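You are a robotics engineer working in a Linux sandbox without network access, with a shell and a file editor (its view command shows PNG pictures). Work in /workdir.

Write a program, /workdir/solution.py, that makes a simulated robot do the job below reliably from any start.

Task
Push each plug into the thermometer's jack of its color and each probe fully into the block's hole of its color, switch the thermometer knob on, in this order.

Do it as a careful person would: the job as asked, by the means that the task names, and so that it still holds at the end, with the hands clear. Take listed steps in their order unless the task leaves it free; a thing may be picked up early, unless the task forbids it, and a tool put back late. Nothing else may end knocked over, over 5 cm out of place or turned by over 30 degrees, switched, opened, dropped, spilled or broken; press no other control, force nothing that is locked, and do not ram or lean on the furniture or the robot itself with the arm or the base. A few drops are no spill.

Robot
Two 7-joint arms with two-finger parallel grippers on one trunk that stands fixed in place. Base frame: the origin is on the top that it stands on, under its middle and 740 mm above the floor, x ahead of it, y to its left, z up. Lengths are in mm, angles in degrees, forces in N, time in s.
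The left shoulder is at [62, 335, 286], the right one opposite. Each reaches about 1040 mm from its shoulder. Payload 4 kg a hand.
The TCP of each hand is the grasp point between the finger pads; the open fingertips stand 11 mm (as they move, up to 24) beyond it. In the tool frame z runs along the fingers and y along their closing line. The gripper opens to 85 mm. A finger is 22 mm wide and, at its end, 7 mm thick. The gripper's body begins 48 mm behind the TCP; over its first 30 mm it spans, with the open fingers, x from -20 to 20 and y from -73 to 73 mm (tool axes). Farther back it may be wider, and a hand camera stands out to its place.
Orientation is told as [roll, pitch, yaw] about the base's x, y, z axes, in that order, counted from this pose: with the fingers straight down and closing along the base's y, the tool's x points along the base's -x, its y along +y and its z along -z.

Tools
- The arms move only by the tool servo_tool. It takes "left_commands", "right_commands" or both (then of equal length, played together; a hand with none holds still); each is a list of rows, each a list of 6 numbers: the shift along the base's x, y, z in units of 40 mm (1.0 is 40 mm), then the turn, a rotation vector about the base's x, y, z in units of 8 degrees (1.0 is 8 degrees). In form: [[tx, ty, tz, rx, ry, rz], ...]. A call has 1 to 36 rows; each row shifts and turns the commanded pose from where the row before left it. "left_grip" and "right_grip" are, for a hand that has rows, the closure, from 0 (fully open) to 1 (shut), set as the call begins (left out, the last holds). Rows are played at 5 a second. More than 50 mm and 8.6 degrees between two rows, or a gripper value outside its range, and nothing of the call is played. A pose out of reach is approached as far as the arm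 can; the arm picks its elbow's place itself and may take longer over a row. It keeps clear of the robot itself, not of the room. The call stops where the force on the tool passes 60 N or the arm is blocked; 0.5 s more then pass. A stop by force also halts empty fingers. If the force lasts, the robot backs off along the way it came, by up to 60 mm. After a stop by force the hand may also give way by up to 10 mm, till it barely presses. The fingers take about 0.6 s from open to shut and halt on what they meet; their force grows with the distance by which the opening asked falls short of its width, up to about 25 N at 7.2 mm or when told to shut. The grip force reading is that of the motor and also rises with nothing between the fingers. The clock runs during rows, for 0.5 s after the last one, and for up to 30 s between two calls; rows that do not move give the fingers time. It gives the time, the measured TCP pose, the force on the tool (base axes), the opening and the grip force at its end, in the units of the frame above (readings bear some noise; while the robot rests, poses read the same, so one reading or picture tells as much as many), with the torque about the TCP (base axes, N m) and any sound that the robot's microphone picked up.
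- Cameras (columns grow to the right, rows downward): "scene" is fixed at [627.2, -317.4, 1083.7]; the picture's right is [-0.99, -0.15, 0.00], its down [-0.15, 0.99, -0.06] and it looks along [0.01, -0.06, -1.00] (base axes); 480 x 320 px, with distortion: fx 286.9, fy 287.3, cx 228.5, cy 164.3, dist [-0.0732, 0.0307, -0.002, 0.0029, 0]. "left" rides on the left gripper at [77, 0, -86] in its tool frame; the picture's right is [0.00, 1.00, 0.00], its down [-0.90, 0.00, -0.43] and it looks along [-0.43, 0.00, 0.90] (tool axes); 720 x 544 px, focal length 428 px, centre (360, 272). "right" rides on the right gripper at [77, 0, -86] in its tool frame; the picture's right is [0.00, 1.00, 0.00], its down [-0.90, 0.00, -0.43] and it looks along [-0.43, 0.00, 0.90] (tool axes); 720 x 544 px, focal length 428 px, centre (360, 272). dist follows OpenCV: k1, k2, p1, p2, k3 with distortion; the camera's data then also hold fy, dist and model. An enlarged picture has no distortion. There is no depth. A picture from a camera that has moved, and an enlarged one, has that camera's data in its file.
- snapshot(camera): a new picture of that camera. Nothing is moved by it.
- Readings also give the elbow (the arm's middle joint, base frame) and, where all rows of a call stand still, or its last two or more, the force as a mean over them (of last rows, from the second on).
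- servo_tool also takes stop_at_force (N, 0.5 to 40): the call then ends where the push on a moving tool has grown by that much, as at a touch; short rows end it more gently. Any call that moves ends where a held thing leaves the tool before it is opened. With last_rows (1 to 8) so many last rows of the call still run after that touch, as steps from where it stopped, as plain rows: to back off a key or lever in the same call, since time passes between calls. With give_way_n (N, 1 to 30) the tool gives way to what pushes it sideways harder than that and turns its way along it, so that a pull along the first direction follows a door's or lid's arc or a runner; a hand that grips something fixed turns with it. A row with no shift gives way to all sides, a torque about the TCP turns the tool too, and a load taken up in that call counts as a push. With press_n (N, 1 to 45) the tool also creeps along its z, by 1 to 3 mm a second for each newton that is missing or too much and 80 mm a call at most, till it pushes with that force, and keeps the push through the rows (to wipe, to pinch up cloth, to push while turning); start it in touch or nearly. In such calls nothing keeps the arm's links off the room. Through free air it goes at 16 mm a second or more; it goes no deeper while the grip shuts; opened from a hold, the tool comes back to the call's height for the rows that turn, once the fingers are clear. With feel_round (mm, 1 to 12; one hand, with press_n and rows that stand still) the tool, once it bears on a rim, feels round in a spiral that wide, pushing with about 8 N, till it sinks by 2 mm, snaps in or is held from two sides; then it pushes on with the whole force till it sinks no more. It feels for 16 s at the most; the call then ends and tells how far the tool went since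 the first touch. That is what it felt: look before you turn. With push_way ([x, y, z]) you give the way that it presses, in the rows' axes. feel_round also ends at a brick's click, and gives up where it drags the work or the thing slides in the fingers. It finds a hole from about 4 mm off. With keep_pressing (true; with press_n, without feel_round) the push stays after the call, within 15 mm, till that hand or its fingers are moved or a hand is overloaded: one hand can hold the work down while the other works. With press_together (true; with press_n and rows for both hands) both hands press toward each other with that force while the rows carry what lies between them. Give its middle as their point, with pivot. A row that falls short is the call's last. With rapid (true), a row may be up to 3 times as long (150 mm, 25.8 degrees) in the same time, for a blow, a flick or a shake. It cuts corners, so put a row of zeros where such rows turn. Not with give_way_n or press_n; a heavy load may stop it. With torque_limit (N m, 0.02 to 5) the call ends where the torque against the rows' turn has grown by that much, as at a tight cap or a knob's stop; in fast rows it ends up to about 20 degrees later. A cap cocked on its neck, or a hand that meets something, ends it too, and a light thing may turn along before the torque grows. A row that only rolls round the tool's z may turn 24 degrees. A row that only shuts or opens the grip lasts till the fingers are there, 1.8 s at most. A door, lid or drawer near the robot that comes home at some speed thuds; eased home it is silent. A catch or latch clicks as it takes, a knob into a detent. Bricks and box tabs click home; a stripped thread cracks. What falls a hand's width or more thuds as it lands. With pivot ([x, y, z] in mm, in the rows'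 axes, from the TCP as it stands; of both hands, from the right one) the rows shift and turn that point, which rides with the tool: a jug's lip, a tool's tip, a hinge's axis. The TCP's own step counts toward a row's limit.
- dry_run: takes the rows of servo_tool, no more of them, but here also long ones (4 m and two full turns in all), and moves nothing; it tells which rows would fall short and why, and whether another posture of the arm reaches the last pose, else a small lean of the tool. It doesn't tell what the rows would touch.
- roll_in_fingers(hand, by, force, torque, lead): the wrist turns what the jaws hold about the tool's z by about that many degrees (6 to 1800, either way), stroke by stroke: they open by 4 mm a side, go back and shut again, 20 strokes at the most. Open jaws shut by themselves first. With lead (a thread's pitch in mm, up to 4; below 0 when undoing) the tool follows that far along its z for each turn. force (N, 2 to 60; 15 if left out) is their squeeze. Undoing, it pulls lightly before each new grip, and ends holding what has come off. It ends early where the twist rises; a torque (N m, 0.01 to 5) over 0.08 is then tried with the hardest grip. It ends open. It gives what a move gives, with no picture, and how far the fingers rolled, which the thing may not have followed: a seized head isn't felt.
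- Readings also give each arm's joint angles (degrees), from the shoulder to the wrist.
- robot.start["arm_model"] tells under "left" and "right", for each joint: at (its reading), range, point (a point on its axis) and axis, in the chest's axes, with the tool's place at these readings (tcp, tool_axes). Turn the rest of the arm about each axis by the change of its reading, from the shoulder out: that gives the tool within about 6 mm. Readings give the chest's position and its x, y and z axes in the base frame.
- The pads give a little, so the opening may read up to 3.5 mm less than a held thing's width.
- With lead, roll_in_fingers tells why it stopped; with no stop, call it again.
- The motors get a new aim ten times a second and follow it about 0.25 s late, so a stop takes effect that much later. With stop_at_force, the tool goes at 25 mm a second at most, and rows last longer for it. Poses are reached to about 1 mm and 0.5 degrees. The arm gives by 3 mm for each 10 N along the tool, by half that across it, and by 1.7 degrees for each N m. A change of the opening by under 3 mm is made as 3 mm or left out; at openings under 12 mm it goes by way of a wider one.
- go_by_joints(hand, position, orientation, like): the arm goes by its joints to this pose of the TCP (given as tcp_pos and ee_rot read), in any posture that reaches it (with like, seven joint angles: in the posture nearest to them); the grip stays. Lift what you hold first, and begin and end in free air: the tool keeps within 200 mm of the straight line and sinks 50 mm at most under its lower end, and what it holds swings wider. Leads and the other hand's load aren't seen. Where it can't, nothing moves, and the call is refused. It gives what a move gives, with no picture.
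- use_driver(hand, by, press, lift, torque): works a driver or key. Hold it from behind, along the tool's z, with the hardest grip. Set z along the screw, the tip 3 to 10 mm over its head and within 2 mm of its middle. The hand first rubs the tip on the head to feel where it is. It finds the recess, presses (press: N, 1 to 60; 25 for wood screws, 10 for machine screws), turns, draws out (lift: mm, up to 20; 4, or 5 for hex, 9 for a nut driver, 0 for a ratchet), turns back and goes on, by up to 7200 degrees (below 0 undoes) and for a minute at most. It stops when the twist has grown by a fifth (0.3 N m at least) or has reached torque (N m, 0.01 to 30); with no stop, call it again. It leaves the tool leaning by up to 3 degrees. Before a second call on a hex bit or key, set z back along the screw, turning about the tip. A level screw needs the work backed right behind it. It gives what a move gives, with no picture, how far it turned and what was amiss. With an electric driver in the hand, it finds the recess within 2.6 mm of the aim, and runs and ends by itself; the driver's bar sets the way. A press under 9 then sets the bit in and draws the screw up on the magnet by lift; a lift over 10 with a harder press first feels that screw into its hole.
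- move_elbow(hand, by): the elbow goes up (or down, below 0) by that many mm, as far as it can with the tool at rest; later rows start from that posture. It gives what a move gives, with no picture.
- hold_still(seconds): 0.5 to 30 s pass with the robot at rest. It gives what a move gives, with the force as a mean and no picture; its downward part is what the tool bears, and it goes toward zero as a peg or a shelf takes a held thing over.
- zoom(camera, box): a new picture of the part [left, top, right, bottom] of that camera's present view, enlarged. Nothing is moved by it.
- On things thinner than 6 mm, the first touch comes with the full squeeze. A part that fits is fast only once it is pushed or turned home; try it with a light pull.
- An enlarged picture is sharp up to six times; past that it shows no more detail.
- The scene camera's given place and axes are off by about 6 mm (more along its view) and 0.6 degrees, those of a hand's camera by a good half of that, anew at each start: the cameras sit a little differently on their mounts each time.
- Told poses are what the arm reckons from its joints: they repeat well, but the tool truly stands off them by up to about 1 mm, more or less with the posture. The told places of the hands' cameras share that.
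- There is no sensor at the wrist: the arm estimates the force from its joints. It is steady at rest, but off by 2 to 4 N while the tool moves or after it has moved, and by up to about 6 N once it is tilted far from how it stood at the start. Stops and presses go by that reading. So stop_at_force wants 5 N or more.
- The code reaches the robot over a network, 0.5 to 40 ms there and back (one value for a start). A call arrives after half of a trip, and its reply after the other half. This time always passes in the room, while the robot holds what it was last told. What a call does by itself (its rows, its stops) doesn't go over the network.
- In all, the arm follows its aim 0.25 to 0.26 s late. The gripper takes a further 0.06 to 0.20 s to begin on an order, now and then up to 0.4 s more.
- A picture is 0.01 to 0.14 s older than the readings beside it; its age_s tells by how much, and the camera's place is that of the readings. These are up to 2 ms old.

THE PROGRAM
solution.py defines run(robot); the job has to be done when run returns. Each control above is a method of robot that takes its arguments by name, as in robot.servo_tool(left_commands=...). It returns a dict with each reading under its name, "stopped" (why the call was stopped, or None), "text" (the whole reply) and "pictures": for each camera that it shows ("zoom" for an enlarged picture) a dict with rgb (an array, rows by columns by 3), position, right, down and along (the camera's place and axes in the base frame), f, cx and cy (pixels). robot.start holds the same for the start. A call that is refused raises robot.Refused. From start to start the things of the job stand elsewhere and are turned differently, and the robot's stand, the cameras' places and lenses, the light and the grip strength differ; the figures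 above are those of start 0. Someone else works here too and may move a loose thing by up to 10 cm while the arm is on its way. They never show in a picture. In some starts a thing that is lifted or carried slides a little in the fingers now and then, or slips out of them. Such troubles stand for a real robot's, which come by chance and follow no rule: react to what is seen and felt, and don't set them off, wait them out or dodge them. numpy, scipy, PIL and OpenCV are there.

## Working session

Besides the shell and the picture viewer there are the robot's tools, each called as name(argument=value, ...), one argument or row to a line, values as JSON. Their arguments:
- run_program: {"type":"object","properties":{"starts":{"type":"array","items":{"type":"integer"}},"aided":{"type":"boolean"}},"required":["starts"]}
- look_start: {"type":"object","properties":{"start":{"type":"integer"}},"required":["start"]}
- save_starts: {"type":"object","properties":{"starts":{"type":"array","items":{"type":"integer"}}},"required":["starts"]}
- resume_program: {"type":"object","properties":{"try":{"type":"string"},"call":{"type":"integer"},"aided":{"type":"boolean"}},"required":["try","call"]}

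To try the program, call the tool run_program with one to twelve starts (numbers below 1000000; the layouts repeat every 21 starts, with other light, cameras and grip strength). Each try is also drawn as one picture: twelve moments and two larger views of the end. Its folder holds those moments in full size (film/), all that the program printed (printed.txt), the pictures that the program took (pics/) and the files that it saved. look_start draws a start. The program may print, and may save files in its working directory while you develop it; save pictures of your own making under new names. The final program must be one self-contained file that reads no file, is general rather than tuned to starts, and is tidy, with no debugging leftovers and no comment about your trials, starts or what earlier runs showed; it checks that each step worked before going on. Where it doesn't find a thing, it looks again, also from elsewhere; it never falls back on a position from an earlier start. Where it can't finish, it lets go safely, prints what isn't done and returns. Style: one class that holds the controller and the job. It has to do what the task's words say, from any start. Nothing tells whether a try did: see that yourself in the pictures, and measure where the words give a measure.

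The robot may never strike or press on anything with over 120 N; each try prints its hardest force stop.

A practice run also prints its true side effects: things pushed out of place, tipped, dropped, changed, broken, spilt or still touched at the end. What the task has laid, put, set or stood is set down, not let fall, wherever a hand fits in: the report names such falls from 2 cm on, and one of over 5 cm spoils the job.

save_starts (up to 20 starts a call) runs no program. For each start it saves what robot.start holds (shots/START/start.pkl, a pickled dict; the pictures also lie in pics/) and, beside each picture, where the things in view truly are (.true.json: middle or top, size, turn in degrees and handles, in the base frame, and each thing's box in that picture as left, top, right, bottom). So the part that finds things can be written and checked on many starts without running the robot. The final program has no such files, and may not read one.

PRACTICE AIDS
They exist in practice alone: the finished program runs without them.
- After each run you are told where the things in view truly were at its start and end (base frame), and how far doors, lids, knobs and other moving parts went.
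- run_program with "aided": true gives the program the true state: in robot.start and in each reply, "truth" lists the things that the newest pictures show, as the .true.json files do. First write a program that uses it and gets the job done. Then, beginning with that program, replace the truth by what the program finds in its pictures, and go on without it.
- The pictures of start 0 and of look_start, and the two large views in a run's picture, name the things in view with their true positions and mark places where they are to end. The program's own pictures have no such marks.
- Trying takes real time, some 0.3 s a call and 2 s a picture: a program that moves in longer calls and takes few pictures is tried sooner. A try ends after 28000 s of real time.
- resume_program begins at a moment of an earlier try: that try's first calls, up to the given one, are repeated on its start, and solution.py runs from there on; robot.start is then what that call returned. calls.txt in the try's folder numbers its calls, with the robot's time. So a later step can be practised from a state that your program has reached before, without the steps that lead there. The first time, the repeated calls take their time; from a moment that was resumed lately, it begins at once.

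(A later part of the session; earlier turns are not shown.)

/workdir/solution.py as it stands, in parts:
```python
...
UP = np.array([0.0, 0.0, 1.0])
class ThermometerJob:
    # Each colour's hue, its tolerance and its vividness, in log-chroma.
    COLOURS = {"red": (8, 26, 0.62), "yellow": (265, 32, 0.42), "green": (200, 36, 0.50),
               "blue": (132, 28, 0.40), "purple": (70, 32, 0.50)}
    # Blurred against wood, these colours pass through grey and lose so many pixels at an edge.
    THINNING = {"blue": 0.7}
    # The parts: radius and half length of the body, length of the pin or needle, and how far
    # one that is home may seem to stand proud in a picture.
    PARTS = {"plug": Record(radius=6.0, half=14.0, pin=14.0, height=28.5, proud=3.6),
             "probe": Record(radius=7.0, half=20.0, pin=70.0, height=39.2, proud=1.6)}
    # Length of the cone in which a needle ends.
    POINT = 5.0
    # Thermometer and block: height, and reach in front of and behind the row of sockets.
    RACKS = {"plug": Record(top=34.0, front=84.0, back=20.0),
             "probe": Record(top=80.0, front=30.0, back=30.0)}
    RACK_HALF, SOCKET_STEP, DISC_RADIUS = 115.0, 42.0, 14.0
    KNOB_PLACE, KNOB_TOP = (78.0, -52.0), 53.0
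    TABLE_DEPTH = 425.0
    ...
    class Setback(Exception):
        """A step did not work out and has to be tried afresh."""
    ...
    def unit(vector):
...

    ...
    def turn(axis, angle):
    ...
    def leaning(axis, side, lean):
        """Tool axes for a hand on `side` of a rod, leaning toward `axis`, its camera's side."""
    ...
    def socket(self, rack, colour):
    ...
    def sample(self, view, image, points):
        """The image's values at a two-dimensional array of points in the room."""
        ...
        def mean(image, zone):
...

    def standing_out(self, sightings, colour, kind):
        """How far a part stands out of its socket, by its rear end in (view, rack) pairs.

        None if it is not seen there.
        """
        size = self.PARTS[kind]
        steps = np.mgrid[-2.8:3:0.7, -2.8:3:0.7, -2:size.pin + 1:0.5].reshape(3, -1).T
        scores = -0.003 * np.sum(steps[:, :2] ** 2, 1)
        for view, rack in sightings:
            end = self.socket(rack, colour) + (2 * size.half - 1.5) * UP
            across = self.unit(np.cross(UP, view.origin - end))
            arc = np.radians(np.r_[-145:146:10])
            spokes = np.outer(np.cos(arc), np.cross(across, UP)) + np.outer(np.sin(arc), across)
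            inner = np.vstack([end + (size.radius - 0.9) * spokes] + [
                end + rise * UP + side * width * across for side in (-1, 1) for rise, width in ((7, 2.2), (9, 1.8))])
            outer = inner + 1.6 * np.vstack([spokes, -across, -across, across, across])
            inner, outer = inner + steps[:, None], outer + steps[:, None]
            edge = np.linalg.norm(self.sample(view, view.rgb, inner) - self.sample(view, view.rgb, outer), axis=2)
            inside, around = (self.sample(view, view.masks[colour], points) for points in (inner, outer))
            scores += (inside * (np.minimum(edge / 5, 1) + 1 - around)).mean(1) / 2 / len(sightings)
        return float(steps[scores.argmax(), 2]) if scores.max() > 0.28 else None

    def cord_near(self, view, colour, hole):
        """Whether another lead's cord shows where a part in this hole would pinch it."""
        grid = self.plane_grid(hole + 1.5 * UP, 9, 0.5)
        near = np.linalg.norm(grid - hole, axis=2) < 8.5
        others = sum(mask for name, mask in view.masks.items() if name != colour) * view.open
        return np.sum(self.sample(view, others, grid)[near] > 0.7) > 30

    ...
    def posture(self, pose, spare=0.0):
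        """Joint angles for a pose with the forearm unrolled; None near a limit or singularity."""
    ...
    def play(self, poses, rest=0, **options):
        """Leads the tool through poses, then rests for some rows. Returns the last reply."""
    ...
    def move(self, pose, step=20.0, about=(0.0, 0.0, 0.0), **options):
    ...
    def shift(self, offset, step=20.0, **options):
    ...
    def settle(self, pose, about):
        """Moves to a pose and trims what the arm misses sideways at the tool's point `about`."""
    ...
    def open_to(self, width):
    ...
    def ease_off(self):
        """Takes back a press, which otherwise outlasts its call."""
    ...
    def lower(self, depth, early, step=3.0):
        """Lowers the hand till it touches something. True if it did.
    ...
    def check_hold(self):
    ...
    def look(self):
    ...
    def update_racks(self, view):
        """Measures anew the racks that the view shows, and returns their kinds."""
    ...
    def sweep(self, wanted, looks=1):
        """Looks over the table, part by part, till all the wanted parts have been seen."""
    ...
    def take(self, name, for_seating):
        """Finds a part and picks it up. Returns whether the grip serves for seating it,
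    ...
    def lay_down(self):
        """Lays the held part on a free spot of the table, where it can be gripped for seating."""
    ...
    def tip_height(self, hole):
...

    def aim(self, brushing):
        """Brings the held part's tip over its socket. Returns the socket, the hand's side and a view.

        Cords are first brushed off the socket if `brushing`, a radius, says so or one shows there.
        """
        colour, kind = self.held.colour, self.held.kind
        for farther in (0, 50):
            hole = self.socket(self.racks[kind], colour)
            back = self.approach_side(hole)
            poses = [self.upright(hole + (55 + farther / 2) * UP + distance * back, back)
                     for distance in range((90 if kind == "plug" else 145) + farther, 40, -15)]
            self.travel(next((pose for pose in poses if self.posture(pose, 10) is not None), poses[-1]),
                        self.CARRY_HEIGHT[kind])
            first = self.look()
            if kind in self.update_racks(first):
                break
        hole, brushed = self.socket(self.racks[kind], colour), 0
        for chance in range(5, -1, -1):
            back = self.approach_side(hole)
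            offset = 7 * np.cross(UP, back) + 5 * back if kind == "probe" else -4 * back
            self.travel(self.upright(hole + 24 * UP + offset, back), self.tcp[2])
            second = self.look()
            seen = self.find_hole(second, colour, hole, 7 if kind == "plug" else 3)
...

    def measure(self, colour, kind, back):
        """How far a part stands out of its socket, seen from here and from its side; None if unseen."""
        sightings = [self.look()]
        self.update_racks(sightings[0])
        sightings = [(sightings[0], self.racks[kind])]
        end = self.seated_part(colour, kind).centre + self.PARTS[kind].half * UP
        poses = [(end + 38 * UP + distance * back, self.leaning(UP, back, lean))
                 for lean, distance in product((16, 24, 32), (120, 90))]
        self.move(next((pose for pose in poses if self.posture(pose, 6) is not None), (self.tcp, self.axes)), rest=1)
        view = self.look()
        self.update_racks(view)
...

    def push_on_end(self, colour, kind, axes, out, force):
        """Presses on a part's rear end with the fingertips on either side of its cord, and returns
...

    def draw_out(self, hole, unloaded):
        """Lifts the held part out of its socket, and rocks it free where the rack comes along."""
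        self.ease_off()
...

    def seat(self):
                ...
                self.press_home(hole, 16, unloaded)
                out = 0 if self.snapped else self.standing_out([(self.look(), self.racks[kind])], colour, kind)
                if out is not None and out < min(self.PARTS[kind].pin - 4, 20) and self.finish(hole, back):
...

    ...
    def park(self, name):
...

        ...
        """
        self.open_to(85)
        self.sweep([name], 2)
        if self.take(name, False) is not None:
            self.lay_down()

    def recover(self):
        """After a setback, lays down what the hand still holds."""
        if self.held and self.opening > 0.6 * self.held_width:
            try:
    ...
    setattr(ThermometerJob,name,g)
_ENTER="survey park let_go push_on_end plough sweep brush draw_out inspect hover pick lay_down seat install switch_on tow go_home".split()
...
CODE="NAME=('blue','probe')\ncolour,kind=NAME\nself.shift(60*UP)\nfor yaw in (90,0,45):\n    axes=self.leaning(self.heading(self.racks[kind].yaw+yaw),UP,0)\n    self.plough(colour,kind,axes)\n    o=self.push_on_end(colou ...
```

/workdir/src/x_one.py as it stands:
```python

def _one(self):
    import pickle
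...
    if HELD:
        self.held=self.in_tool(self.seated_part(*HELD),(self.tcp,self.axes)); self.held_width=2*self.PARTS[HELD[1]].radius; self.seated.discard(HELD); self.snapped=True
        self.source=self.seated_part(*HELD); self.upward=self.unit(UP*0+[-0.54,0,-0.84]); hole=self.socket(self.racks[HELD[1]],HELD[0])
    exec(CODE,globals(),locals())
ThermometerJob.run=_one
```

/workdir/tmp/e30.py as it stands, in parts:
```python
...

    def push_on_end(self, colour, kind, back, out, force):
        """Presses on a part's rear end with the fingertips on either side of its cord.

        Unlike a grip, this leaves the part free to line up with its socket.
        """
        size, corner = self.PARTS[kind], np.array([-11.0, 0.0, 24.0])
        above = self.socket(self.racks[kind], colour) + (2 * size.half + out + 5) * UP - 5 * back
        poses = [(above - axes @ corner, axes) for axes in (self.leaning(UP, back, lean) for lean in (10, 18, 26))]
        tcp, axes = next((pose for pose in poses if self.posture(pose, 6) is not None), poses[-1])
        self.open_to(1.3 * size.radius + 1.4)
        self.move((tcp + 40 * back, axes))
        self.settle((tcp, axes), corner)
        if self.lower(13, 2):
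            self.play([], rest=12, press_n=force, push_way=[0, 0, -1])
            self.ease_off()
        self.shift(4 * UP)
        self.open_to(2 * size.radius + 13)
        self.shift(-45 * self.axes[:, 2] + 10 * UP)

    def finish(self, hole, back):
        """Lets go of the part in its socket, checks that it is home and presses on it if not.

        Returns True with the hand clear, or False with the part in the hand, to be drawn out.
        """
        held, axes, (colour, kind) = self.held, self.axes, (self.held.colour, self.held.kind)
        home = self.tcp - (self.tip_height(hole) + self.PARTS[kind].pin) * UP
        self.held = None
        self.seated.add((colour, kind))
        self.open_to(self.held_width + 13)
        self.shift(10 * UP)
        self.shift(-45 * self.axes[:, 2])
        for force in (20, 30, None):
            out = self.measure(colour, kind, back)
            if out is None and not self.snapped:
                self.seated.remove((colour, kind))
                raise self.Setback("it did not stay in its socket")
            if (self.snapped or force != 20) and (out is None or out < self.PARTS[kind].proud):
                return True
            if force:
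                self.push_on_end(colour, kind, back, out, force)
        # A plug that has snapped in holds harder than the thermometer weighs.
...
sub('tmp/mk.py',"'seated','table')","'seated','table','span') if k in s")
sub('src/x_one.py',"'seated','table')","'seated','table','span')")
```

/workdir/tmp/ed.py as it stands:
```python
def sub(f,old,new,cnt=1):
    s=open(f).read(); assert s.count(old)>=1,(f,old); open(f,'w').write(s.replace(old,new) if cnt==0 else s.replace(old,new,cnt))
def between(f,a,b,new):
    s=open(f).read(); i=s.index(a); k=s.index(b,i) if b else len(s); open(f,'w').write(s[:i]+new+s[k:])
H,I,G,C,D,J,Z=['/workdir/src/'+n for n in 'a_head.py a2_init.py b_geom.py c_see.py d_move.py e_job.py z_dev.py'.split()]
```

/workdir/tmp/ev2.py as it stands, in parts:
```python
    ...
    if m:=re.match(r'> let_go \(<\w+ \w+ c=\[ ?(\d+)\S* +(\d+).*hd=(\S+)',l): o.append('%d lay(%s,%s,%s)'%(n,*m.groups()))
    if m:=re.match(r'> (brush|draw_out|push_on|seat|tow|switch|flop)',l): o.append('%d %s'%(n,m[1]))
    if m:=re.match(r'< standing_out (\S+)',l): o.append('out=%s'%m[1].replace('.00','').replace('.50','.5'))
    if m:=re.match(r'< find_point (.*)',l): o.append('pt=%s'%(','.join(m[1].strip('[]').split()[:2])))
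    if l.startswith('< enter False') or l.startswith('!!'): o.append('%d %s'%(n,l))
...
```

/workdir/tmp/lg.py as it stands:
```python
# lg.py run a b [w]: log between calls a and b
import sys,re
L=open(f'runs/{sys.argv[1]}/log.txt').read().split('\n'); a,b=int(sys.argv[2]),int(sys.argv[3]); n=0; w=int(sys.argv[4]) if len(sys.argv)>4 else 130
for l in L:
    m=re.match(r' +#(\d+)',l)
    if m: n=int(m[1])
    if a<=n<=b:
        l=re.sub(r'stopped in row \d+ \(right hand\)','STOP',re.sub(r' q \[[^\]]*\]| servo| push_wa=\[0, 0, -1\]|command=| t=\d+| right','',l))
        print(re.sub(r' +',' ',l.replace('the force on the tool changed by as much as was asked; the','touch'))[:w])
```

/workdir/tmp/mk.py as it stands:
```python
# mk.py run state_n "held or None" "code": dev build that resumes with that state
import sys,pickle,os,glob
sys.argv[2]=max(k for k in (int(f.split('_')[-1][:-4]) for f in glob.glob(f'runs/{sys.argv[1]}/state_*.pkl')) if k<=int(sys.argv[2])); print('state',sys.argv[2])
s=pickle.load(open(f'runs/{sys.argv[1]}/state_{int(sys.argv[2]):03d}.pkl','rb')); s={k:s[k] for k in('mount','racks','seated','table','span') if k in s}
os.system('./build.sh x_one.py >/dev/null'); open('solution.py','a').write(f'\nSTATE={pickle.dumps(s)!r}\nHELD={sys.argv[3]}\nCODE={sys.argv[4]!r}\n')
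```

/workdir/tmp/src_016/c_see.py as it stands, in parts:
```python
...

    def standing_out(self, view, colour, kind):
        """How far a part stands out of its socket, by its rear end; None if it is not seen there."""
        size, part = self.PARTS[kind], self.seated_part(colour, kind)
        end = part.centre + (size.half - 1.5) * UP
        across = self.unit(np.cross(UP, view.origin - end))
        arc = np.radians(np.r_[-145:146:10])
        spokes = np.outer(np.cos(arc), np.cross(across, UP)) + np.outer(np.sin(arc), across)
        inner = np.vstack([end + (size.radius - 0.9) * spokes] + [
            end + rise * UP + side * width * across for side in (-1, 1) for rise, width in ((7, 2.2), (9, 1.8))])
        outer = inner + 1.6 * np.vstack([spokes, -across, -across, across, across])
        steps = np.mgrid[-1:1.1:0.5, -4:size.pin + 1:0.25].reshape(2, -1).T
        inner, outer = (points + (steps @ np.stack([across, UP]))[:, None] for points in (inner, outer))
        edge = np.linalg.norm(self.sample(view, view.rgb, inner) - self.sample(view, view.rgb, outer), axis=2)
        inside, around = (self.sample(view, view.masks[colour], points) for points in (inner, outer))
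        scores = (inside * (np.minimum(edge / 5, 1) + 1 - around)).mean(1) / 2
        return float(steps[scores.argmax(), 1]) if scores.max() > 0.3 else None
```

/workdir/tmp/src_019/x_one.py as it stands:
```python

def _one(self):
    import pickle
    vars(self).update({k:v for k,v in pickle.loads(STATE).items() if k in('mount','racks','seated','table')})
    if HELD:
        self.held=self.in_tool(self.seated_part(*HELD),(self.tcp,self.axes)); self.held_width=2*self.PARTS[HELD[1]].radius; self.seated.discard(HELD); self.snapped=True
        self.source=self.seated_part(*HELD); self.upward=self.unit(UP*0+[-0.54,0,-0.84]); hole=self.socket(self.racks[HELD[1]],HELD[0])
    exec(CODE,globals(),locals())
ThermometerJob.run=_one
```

```bash
cd /workdir && python3 tmp/lg.py 025_start7 1 71 105 | grep -v "^<" | cut -c1-100; python3 tmp/pv.py 025_start7 1.2 3 24 48 71 crop=200,120,520,420
```

```text
 #1 3 [736.9 173.5 218.3] F [-0.7 -1.3 1.3] w 27.4 
> plough (blue,probe,[[ 0.7 0.7 -0. ]
 [ 0.7 -0.7 -0. ]
 [ 0. 0. -1. ]])
 #2 3 grip=0.8 [736.9 173.5 218.2] F [-0.7 -1.3 1.1] w 17.1 
 #3 14 [734.3 272.1 168.9] F [ 1. -1. 1.9] w 17.1 
 #4 4 [733.6 272. 112.5] F [0.1 0. 1.2] w 17.1 
 #5 8 stop_at=6 [733.8 272.4 104.3] F [0.4 0.4 5.7] w 17.1 
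 #6 1 [733.8 272.4 104.3] F [0.4 0.4 5.8] w 17.1 
 #7 8 [732.4 295.8 104.4] F [ 0.1 -2.4 7.7] w 17.1 
 #8 1 [732.5 296.5 110.5] F [0.2 0.5 1.1] w 17.1 
 #9 2 [731.6 312. 113.3] F [0.3 0.6 2.1] w 17.1 
 #10 8 stop_at=6 [731.9 312.2 104.5] F [-0.8 -1.2 4.8] w 17.1 
 #11 1 [731.9 312.2 104.5] F [-0.6 -1.1 4.4] w 17.1 
 #12 8 [733.3 289.3 104.5] F [0.4 2.9 5.5] w 17.1 
 #13 1 [732.8 288.4 111.1] F [1. 1. 0.9] w 17.1 
 #14 2 [732.8 288.8 150.7] F [0.1 1.1 1.2] w 17.1 
> push_on_end (blue,probe,[[ 0.7 0.7 -0. ]
 [ 0.7 -0.7 -0. ]
 [ 0. 0. -1. ]],3,20)
 #15 2 [733.9 262.7 151.9] F [-0.2 -0.1 2.9] w 17.1 
 #16 3 grip=0.88 [733.8 262.5 151.4] F [-0.1 -0.1 2.9] w 10.3 
 #17 3 [732.6 292. 150.6] F [0.7 0.1 1.6] w 10.3 
 #18 5 stop_at=6 [732.8 292.6 146.6] F [ 0.9 -0.8 2.9] w 10.3 STOP: touch 
 #19 12 press_n=20 [733.1 293.4 144.7] F [-2.4 -3.9 17.8] w 12.2 
 #20 6 press_n=4 [732.7 292.6 145.6] F [ 0.1 -0.4 7.5] w 11.0 
 #21 1 [733. 291.8 149.3] F [1.2 0.1 2.1] w 10.3 
 #22 3 grip=0.68 [733. 291.8 149.3] F [1.2 0.2 2. ] w 27.4 
 #23 3 [733.2 292.2 209.5] F [-0.1 -0.5 0.8] w 27.4 
 #24 12 [732.8 218.4 118.6] F [-1. -0.8 1.5] w 27.4 
 #25 snapshot
> plough (blue,probe,[[ 0.7 -0.7 -0. ]
 [-0.7 -0.7 0. ]
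 [ 0. 0. -1. ]])
 #26 3 grip=0.8 [732.8 218.3 118.7] F [-1.1 -1. 1.4] w 17.1 
 #27 20 [713.3 290.2 168.2] F [0.7 0. 0.9] w 17.1 
 #28 4 [713.3 291.5 112.8] F [ 1. -0.6 -0.1] w 17.1 
 #29 8 stop_at=6 [713.3 291.8 104.4] F [ 0.6 -1.1 1.9] w 17.1 STOP: touch 
 #30 1 [713.4 291.8 104.4] F [ 0.6 -0.9 1.6] w 17.1 
 #31 8 [735.4 292.7 104.5] F [-3.3 -0.6 0.7] w 17.1 
 #32 1 [737.7 292.9 113.7] F [-1. -0.7 0.2] w 17.1 
 #33 2 [752.3 292.5 113.1] F [-1.5 -0.5 0.3] w 17.1 
 #34 8 stop_at=6 [752.6 292.9 107.5] F [-1.1 -0.5 2.3] w 17.1 STOP: touch 
 #35 1 [752.6 292.9 107.4] F [-1.6 -1.1 4. ] w 17.1 
 #36 8 [730.4 291.3 107.3] F [ 0.7 -1.4 4.4] w 17.5 
 #37 1 [728. 291.8 114.4] F [-0.6 -0.1 1.5] w 17.1 
 #38 2 [728.2 291.5 153.6] F [ 0.3 -0.1 1.8] w 17.1 
> push_on_end (blue,probe,[[ 0.7 -0.7 -0. ]
 [-0.7 -0.7 0. ]
 [ 0. 0. -1. ]],3,20)
 #39 2 [703. 290.2 151. ] F [ 0.1 -0.2 1.5] w 17.1 
 #40 3 grip=0.88 [703. 290.6 151. ] F [ 0.1 -0.3 1.5] w 10.3 
 #41 3 [733.3 292.2 150.7] F [ 0.6 -0.2 2.2] w 10.3 
 #42 5 stop_at=6 [732.7 292.9 137.6] F [-1.2 -0.6 2.5] w 10.6 
 #43 1 [732.7 292.5 141.5] F [-0.6 -0.8 0.3] w 10.3 
 #44 3 grip=0.68 [733. 292.5 142. ] F [-1. -0.6 0.8] w 27.4 
 #45 3 [732.6 292.4 201.8] F [-0.6 0.1 0.1] w 27.4 
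 #46 19 [733.3 217.5 119. ] F [ 0.6 -1. 2.1] w 27.4 
 #47 snapshot
> plough (blue,probe,[[ 1. 0. -0.]
 [ 0. -1. -0.]
 [ 0. 0. -1.]])
 #48 3 grip=0.8 [733.2 217.4 119.1] F [ 0.5 -1.1 2. ] w 17.5 
 #49 15 [733.8 277.6 168.5] F [ 0.6 -1.1 1.2] w 17.1 
 #50 4 [734. 277.5 112.8] F [-0.2 -0.9 0.3] w 17.1 
 #51 8 stop_at=6 [733.8 277.5 107.3] F [-0.4 -0.8 1.8] w 17.5 STOP: touch 
 #52 1 [733.8 277.5 107.2] F [-0.4 -1.3 3.4] w 17.5 
 #53 8 [749.7 292.8 107.2] F [-4. -7.2 6.7] w 17.1 
 #54 1 [750.2 295.6 113.8] F [-0.3 -0.8 0.7] w 17.1 
 #55 2 [761.6 307.5 113.7] F [ 1.1 -0.1 1.5] w 17.1 
 #56 8 stop_at=6 [761.4 307. 107.3] F [ 0.3 -1.1 3. ] w 17.1 STOP: touch 
 #57 1 [761.4 307. 107.2] F [ 0.1 -1.4 4.3] w 17.5 
 #58 8 [745.6 290.3 106.9] F [1.6 2.7 4.5] w 17.5 
 #59 1 [745.1 289.3 114.2] F [-0.1 0.2 0.2] w 17.1 
 #60 2 [744.5 289.3 153.9] F [-0.2 -1.3 0.7] w 17.1 
> push_on_end (blue,probe,[[ 1. 0. -0.]
 [ 0. -1. -0.]
 [ 0. 0. -1.]],3,20)
 #61 2 [726.9 270.5 150.7] F [ 0.8 -0.8 1.1] w 17.1 
 #62 3 grip=0.88 [727. 270.7 150.5] F [ 0.9 -0.7 1. ] w 10.3 
 #63 3 [748.1 292.3 150.9] F [0.8 0.1 0.3] w 10.3 
 #64 5 stop_at=6 [748.8 293.2 144.9] F [1.1 0.1 0.9] w 10.3 STOP: touch 
 #65 12 press_n=20 [749.3 294.8 142.1] F [-2.1 -2.2 16.8] w 12.5 
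 #66 6 press_n=4 [747.8 292.7 138.9] F [ 0.1 -0.7 10.5] w 13.7 STOP: the held thing left the tool; t
 #67 1 [747. 292. 138.8] F [ 2.3 0. -1.2] w 13.7 
 #68 3 grip=0.68 [747. 292. 141.] F [ 0.5 -0.5 0.7] w 27.4 
 #69 3 [746.1 292. 200.7] F [-0.2 -1.1 -0.2] w 27.4 
 #70 14 [749. 218.2 119.2] F [-1.1 -2. 0.9] w 27.4 
 #71 snapshot
Traceback (most recent call last):
  File "/workdir/tmp/pv.py", line 13, in <module>
    im=cv2.imread(pic(run,n))
                  ~~~^^^^^^^
  File "/workdir/tmp/pv.py", line 6, in pic
    k=max(i for i,s in enumerate(st) if int(s.split('_')[-1][:-4])<=int(n)); return ps[k-len(st)]
ValueError: max() iterable argument is empty
```

View /workdir/runs/025_start7/film.png

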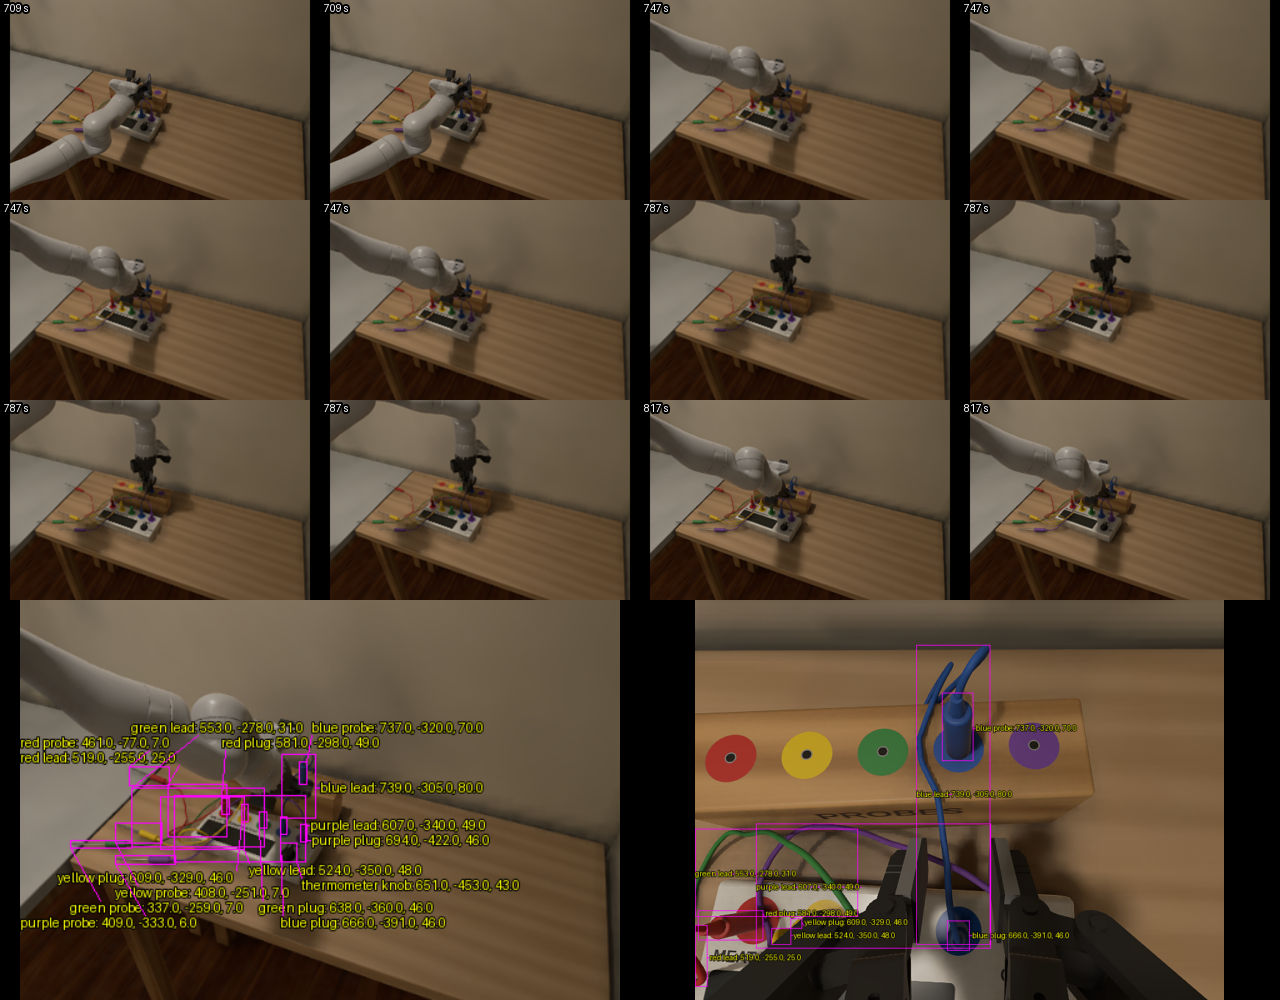

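```bash
cd /workdir && python3 tmp/ov.py 0.68 4 '> install \(\(blue,probe' 019_start0 019_start1 019_start2 019_start3 019_start4 019_start6 019_start7 019_start8 019_start9 019_start10 019_start12 019_start17 box=-310,290,-180,190,20 && python3 - <<'E'
import cv2
print(cv2.imread('/workdir/tmp/a.png').shape)
E
```

```text
(1008, 1636, 3)
```

View /workdir/tmp/a.png

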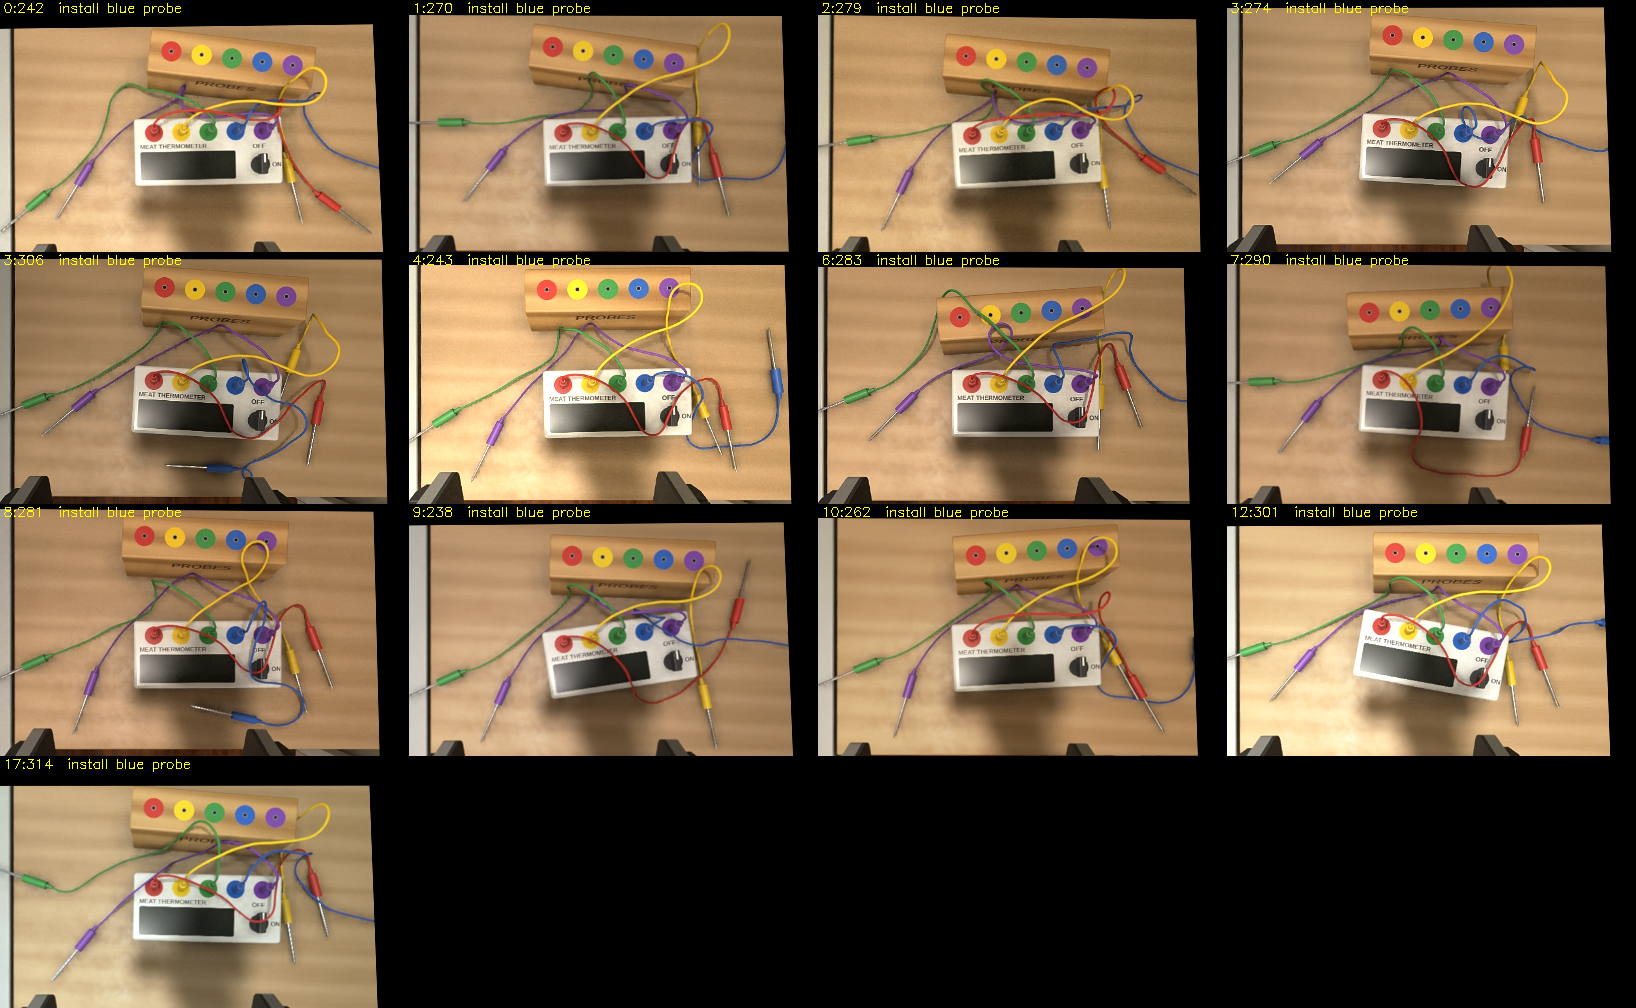

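```bash
cd /workdir && cat > tmp/e32.py <<'E'
from ed import *
between(J,"    def measure","    def draw_out",'''    def push_on_end(self, colour, kind, back, out, force):
        """Presses on a part's rear end with the fingertips on either side of its cord, and returns
        how far it then stands proud. Unlike a grip, this leaves it free to line up with its socket.
        """
        size, corner = self.PARTS[kind], np.array([-11.0, 0.0, 24.0])
        end = self.socket(self.racks[kind], colour) + size.height * UP
        poses = [(end + (out + 5) * UP - 5 * back - axes @ corner, axes)
                 for axes in (self.leaning(UP, back, lean) for lean in (10, 18, 26))]
        tcp, axes = next((pose for pose in poses if self.posture(pose, 6) is not None), poses[-1])
        self.move((tcp + 35 * back, axes), right_grip=1 - (1.3 * size.radius + 1.4) / 85)
        self.settle((tcp, axes), corner)
        touched, out = self.lower(out + 9, 2), None
        if touched:
            self.play([], rest=12, press_n=force, push_way=[0, 0, -1])
            self.ease_off()
            out = (self.tcp + self.axes @ corner - end)[2] if self.opening < 2 * size.radius - 0.7 else None
        self.shift(5 * UP)
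        self.open_to(2 * size.radius + 13)
        self.shift(-45 * self.axes[:, 2] + 10 * UP)
        return out

    def finish(self, hole, back):
        """Lets go of the part in its socket, presses on its end and feels whether it is home.

        Returns True with the hand clear, or False with the part in the hand, to be drawn out.
        """
        held, axes, (colour, kind) = self.held, self.axes, (self.held.colour, self.held.kind)
        home = self.tcp - (self.tip_height(hole) + self.PARTS[kind].pin) * UP
        self.held = None
        self.seated.add((colour, kind))
        self.open_to(self.held_width + 13)
        self.shift(10 * UP)
        self.shift(-45 * self.axes[:, 2])
        for force in (10 if self.snapped else 20, 25, 40):
            view = self.look()
            self.update_racks(view)
            seen = self.standing_out(view, colour, kind)
            if seen is None and not self.snapped:
                self.seated.remove((colour, kind))
                raise self.Setback("it did not stay in its socket")
            out = self.push_on_end(colour, kind, back, max(seen or 0, 2), force)
            if out is not None and out < 1.4:
                return True
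        # A plug that has snapped in holds harder than the thermometer weighs.
        if self.snapped and (kind == "plug" or out is None):
            print(f"The {colour} {kind} has snapped in but may stand proud.")
            return True
        home = home + self.socket(self.racks[kind], colour) - hole + (out or seen or 0) * UP
        self.move((home + 10 * UP - 45 * axes[:, 2], axes))
        self.settle((home, axes), np.zeros(3))
        self.play([], rest=4, right_grip=1.0)
        self.held = held
        self.seated.remove((colour, kind))
        return False

''')
sub(J,"self.standing_out([(self.look(), self.racks[kind])], colour, kind)","self.standing_out(self.look(), colour, kind)")
between(C,"    def standing_out","    def cord_near",'''    def standing_out(self, view, colour, kind):
        """About how far a part stands out of its socket, by its rear end; None if it is not there."""
        size = self.PARTS[kind]
        steps = np.mgrid[-1.4:1.5:0.7, -1.4:1.5:0.7, -2:size.pin + 1:0.5].reshape(3, -1).T
        end = self.socket(self.racks[kind], colour) + (size.height - 0.7) * UP
        across = self.unit(np.cross(UP, view.origin - end))
        arc = np.radians(np.r_[-145:146:10])
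        spokes = np.outer(np.cos(arc), np.cross(across, UP)) + np.outer(np.sin(arc), across)
        inner = np.vstack([end + (size.radius - 0.9) * spokes] + [
            end + rise * UP + side * width * across for side in (-1, 1) for rise, width in ((7, 2.2), (9, 1.8))])
        outer = inner + 1.6 * np.vstack([spokes, -across, -across, across, across])
        inner, outer = inner + steps[:, None], outer + steps[:, None]
        edge = np.linalg.norm(self.sample(view, view.rgb, inner) - self.sample(view, view.rgb, outer), axis=2)
        inside, around = (self.sample(view, view.masks[colour], points) for points in (inner, outer))
        scores = (inside * (np.minimum(edge / 5, 1) + 1 - around)).mean(1) / 2 - 0.003 * np.sum(steps[:, :2] ** 2, 1)
        return float(steps[scores.argmax(), 2]) if scores.max() > 0.28 else None

''')
sub(H,'''length of the pin or needle, and how far
    # one that is home may seem to stand proud in a picture.''','''length of the pin or needle, and the
    # height of the rear end over the rack when the part is home.''')
sub(H,", proud=3.6","");sub(H,", proud=1.6","")
sub(J,"    def aim(self, brushing):",'''    def flop(self):
        """Rolls the wrist over and back, so that a held probe's cord hangs away from the empty holes."""
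        order = self.racks["probe"].order
        slot = order.index(self.held.colour)
        crowd = sum(1 / (other - slot) for other, colour in enumerate(order)
                    if other != slot and (colour, "probe") not in self.seated)
        start, side = (self.tcp, self.axes), 1 if crowd < 0.01 * (slot - 2) else -1
        for angle in (90, 75, 60):
            rolled = self.tcp, self.turn(self.axes[:, 2], side * angle) @ self.axes
            if self.posture(rolled, 6) is not None:
                self.move(rolled, rest=4)
                self.move(start, rest=1)
                return self.check_hold()

    def aim(self, brushing):''')
sub(J,'''            first = self.look()
''','''            if kind == "probe" and not farther:
                self.flop()
            first = self.look()
''')
sub(J,'''        self.sweep([name], 2)
        if self.take(name, False) is not None:
            self.lay_down()''','''        self.sweep([name], 2)
        jack = self.socket(self.racks["plug"], name[0])
        # From the left, a cord's own bend takes it into the gap behind the jacks.
        if name in self.loose and (self.loose[name].centre - jack) @ self.table.along < -200:
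            return
        if self.take(name, False) is not None:
            self.lay_down()''')
sub(Z,"push_on_end plough sweep","push_on_end flop sweep")
sub('tmp/ev2.py',"    if m:=re.match(r'< find_point","    if m:=re.match(r'< push_on_end (\\S+)',l): o.append('felt=%s'%m[1][:-1])\n    if m:=re.match(r'< find_point")
sub('tmp/ev2.py',"|push_on|seat|tow|switch|flop","|seat|tow|switch")
sub('src/x_one.py',"    exec(CODE,globals(),locals())","    exec(CODE,globals(),locals())")
E
python3 tmp/e32.py && python3 tmp/mk.py 023_start7 356 None "self.install_all('probe',['blue','red','yellow','green','purple']); self.open_to(85); self.look_at(self.table_point(0,230),330,10)" && python3 -m py_compile solution.py && python3 tmp/lg.py 023_start7 355 358 100
```

```text
state 355
 #355 snapshot
 #356 5 [743. 74. 99.9] F [-1.9 -2.2 1.4] w 24.7 
 #357 snapshot
< standing_out 1.00
> install ((blue,probe))
 #358 3 grip=0.0 [743.1 74. 99.9] F [-1.8 -2.2 1.4] w 85.1 
> sweep (((blue,probe)))
```

```bash
cd /workdir && ls && wc -l src/*.py solution.py && tail -40 solution.py
```

```text
__pycache__
build.sh
pics
runs
shots
solution.py
src
start0
tmp
    15 src/a2_init.py
    45 src/a_head.py
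    41 src/b_geom.py
   401 src/c_see.py
   335 src/d_move.py
   630 src/e_job.py
     9 src/x_one.py
     5 src/x_order.py
    68 src/z_dev.py
  1548 solution.py
  3097 total
            raise
        if name in('look','look_closely'):
            r.n=self.robot.n; self._last=r.tool; LOG('  held',_fmt(self.held and self.in_room(self.held,r.tool))) if name!='look' else 0
            pickle.dump(dict(tcp=self.tcp,axes=self.axes,opening=self.opening,mount=self.mount,held=self.held,racks=dict(self.racks),seated=set(self.seated),table=self.table,span=self.span,loose=dict(self.loose),truth=dict(self.robot.truth)),open('state_%03d.pkl'%r.n,'wb'))
        elif name in _EXIT:
            LOG('<',name,_fmt(r))
            p=r[0] if name=='inspect' else r
            if isinstance(p,Record) and hasattr(p,'axis'):
                t=self.robot.truth.get(p.colour+' '+p.kind)
                if t: LOG('  truth',_uv(t['centre']),'hd',t['yaw']+135,'tilt',t.get('tilt'),'err',_uv(p.centre-p.axis*(2 if p.kind=='plug' else 30)-t['centre']))
        if name=='touch_top':
            p=self.in_room(self.held,(self.tcp,self.axes)); h=self.held; tc=self._last[0]+self._last[1]@h.centre; ax=self._last[1]@h.axis
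            t=self.robot.truth.get(p.colour+' '+p.kind)
            if t: LOG('  touched err',_uv(tc-ax*(2 if p.kind=='plug' else 30)-t['centre']))
        if name=='survey': LOG('mount',self.mount,_fmt(list(self.racks.values())),self.table.yaw)
        if name=='sweep': LOG('loose',_fmt(list(self.loose.values())))
        return r
    setattr(ThermometerJob,name,g)
_ENTER="survey park let_go push_on_end flop sweep brush draw_out inspect hover pick lay_down seat install switch_on tow go_home".split()
_EXIT='inspect push_on_end find_point choose_grip fit_held calibrate find_hole cord_near standing_out find_knob enter hover lead_order'.split()
for _n in set(_ENTER+_EXIT+['look','look_closely','touch_top']):
    if hasattr(ThermometerJob,_n): _wrap(_n)
def run(robot):
    t=time.time()
    try: ThermometerJob(_Robot(robot)).run()
    except Exception as e: print('ENDED',repr(e)[:80]); LOG(traceback.format_exc())
    print('real %.0f s'%(time.time()-t))

def _one(self):
    import pickle
    vars(self).update({k:v for k,v in pickle.loads(STATE).items() if k in('mount','racks','seated','table','span')})
    if HELD:
        self.held=self.in_tool(self.seated_part(*HELD),(self.tcp,self.axes)); self.held_width=2*self.PARTS[HELD[1]].radius; self.seated.discard(HELD); self.snapped=True
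        self.source=self.seated_part(*HELD); self.upward=self.unit(UP*0+[-0.54,0,-0.84]); hole=self.socket(self.racks[HELD[1]],HELD[0])
    exec(CODE,globals(),locals())
ThermometerJob.run=_one

STATE=b"\x80\x04\x95\xb7\x03\x00\x00\x00\x00\x00\x00}\x94(\x8c\x05mount\x94\x8c\x16numpy._core.multiarray\x94\x8c\x0c_reconstruct\x94\x93\x94\x8c\x05numpy\x94\x8c\x07ndarray\x94\x93\x94K\x00\x85\x94C\x01b\x94\x87\x94R\x94(K\x01K\x06\x85\x94h\x05\x8c\x05dtype\x94\x93\x94\x8c\x02f8\x94\x89\x88\x87\x94R\x94(K\x03\x8c\x01<\x94NNNJ\xff\xff\xff\xffJ\xff\xff\xff\xffK\x00t\x94b\x89C09\xdd'j\x0f\x0c\xdf?\x14\x94:\xf7\xa7{\xfd\xbfq\xb6\xc1\x9d\xbd^\x15\xc01J\xfb\xc0S\xd8\x9f?\xffx\x7f]\x02\xd5\xa5?\xbaXk{mJ\xa6?\x94t\x94b\x8c\x05racks\x94}\x94(\x8c\x04plug\x94\x8c\x05types\x94\x8c\x0fSimpleNamespace\x94\x93\x94)R\x94}\x94(\x8c\x04kind\x94h\x18\x8c\x06centre\x94h\x04h\x07K\x00\x85\x94h\t\x87\x94R\x94(K\x01K\x03\x85\x94h\x11\x89C\x18\xa6\x0cj\x9f\xbe\xf2\x83@a\xe6f\xb3\xbe\x9cv\xc0\x00\x00\x00\x00\x00\x00A@\x94t\x94b\x8c\x03yaw\x94h\x02\x8c\x06scalar\x94\x93\x94h\x0e\x8c\x02f8\x94\x89\x88\x87\x94R\x94(K\x03h\x12NNNJ\xff\xff\xff\xffJ\xff\xff\xff\xffK\x00t\x94bC\x08\x16k\xb8\x88z\xfeG\xc0\x94\x86\x94R\x94\x8c\x05order\x94]\x94(\x8c\x03red\x94\x8c\x06yellow\x94\x8c\x05green\x94\x8c\x04blue\x94\x8c\x06purple\x94e\x8c\x03top\x94G@A\x00\x00\x00\x00\x00\x00\x8c\x05front\x94G@U\x00\x00\x00\x00\x00\x00\x8c\x04back\x94G@4\x00\x00\x00\x00\x00\x00ub\x8c\x05probe\x94h\x1b)R\x94}\x94(h\x1eh:h\x1fh\x04h\x07K\x00\x85\x94h\t\x87\x94R\x94(K\x01K\x03\x85\x94h\x11\x89C\x18\x11\xff\x10Hn\xae\x85@\xac\xfb\xb9\x02\xeb\xbdq\xc0\x00\x00\x00\x00\x00\x00T@\x94t\x94bh&h(h+C\x08\xaa(8\xe6;UE\xc0\x94\x86\x94R\x94h0]\x94(h2h3h4h5h6eh7G@T\x00\x00\x00\x00\x00\x00h8G@>\x00\x00\x00\x00\x00\x00h9G@>\x00\x00\x00\x00\x00\x00ubu\x8c\x06seated\x94\x8f\x94(h3h\x18\x86\x94h2h\x18\x86\x94h6h\x18\x86\x94h5h\x18\x86\x94h4h\x18\x86\x94\x90\x8c\x05table\x94h\x1b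)R\x94}\x94(h&h(h+C\x08o\xad~\xbbU\x99F\xc0\x94\x86\x94R\x94h8h\x04h\x07K\x00\x85\x94h\t\x87\x94R\x94(K\x01K\x03\x85\x94h\x11\x89C\x18j,w\x1f\xedO\x7f@\x1cZC\x7fAP\x7f\xc0\x00\x00\x00\x00\x00\x00\x00\x00\x94t\x94b\x8c\x05along\x94h\x04h\x07K\x00\x85\x94h\t\x87\x94R\x94(K\x01K\x03\x85\x94h\x11\x89C\x18W\x90]\xd5\x92\x8c\xe6?t\tSE\x98\xb4\xe6\xbf\x00\x00\x00\x00\x00\x00\x00\x00\x94t\x94b\x8c\x06inward\x94h\x04h\x07K\x00\x85\x94h\t\x87\x94R\x94(K\x01K\x03\x85\x94h\x11\x89C\x18u\tSE\x98\xb4\xe6?V\x90]\xd5\x92\x8c\xe6?\x00\x00\x00\x00\x00\x00\x00\x00\x94t\x94bub\x8c\x04span\x94h(h+C\x08\xe9b\xb0\x90;4s\xc0\x94\x86\x94R\x94h(h+C\x08\xaaj\xd5#\xee6x@\x94\x86\x94R\x94\x86\x94u."
HELD=None
CODE="self.install_all('probe',['blue','red','yellow','green','purple']); self.open_to(85); self.look_at(self.table_point(0,230),330,10)"
```

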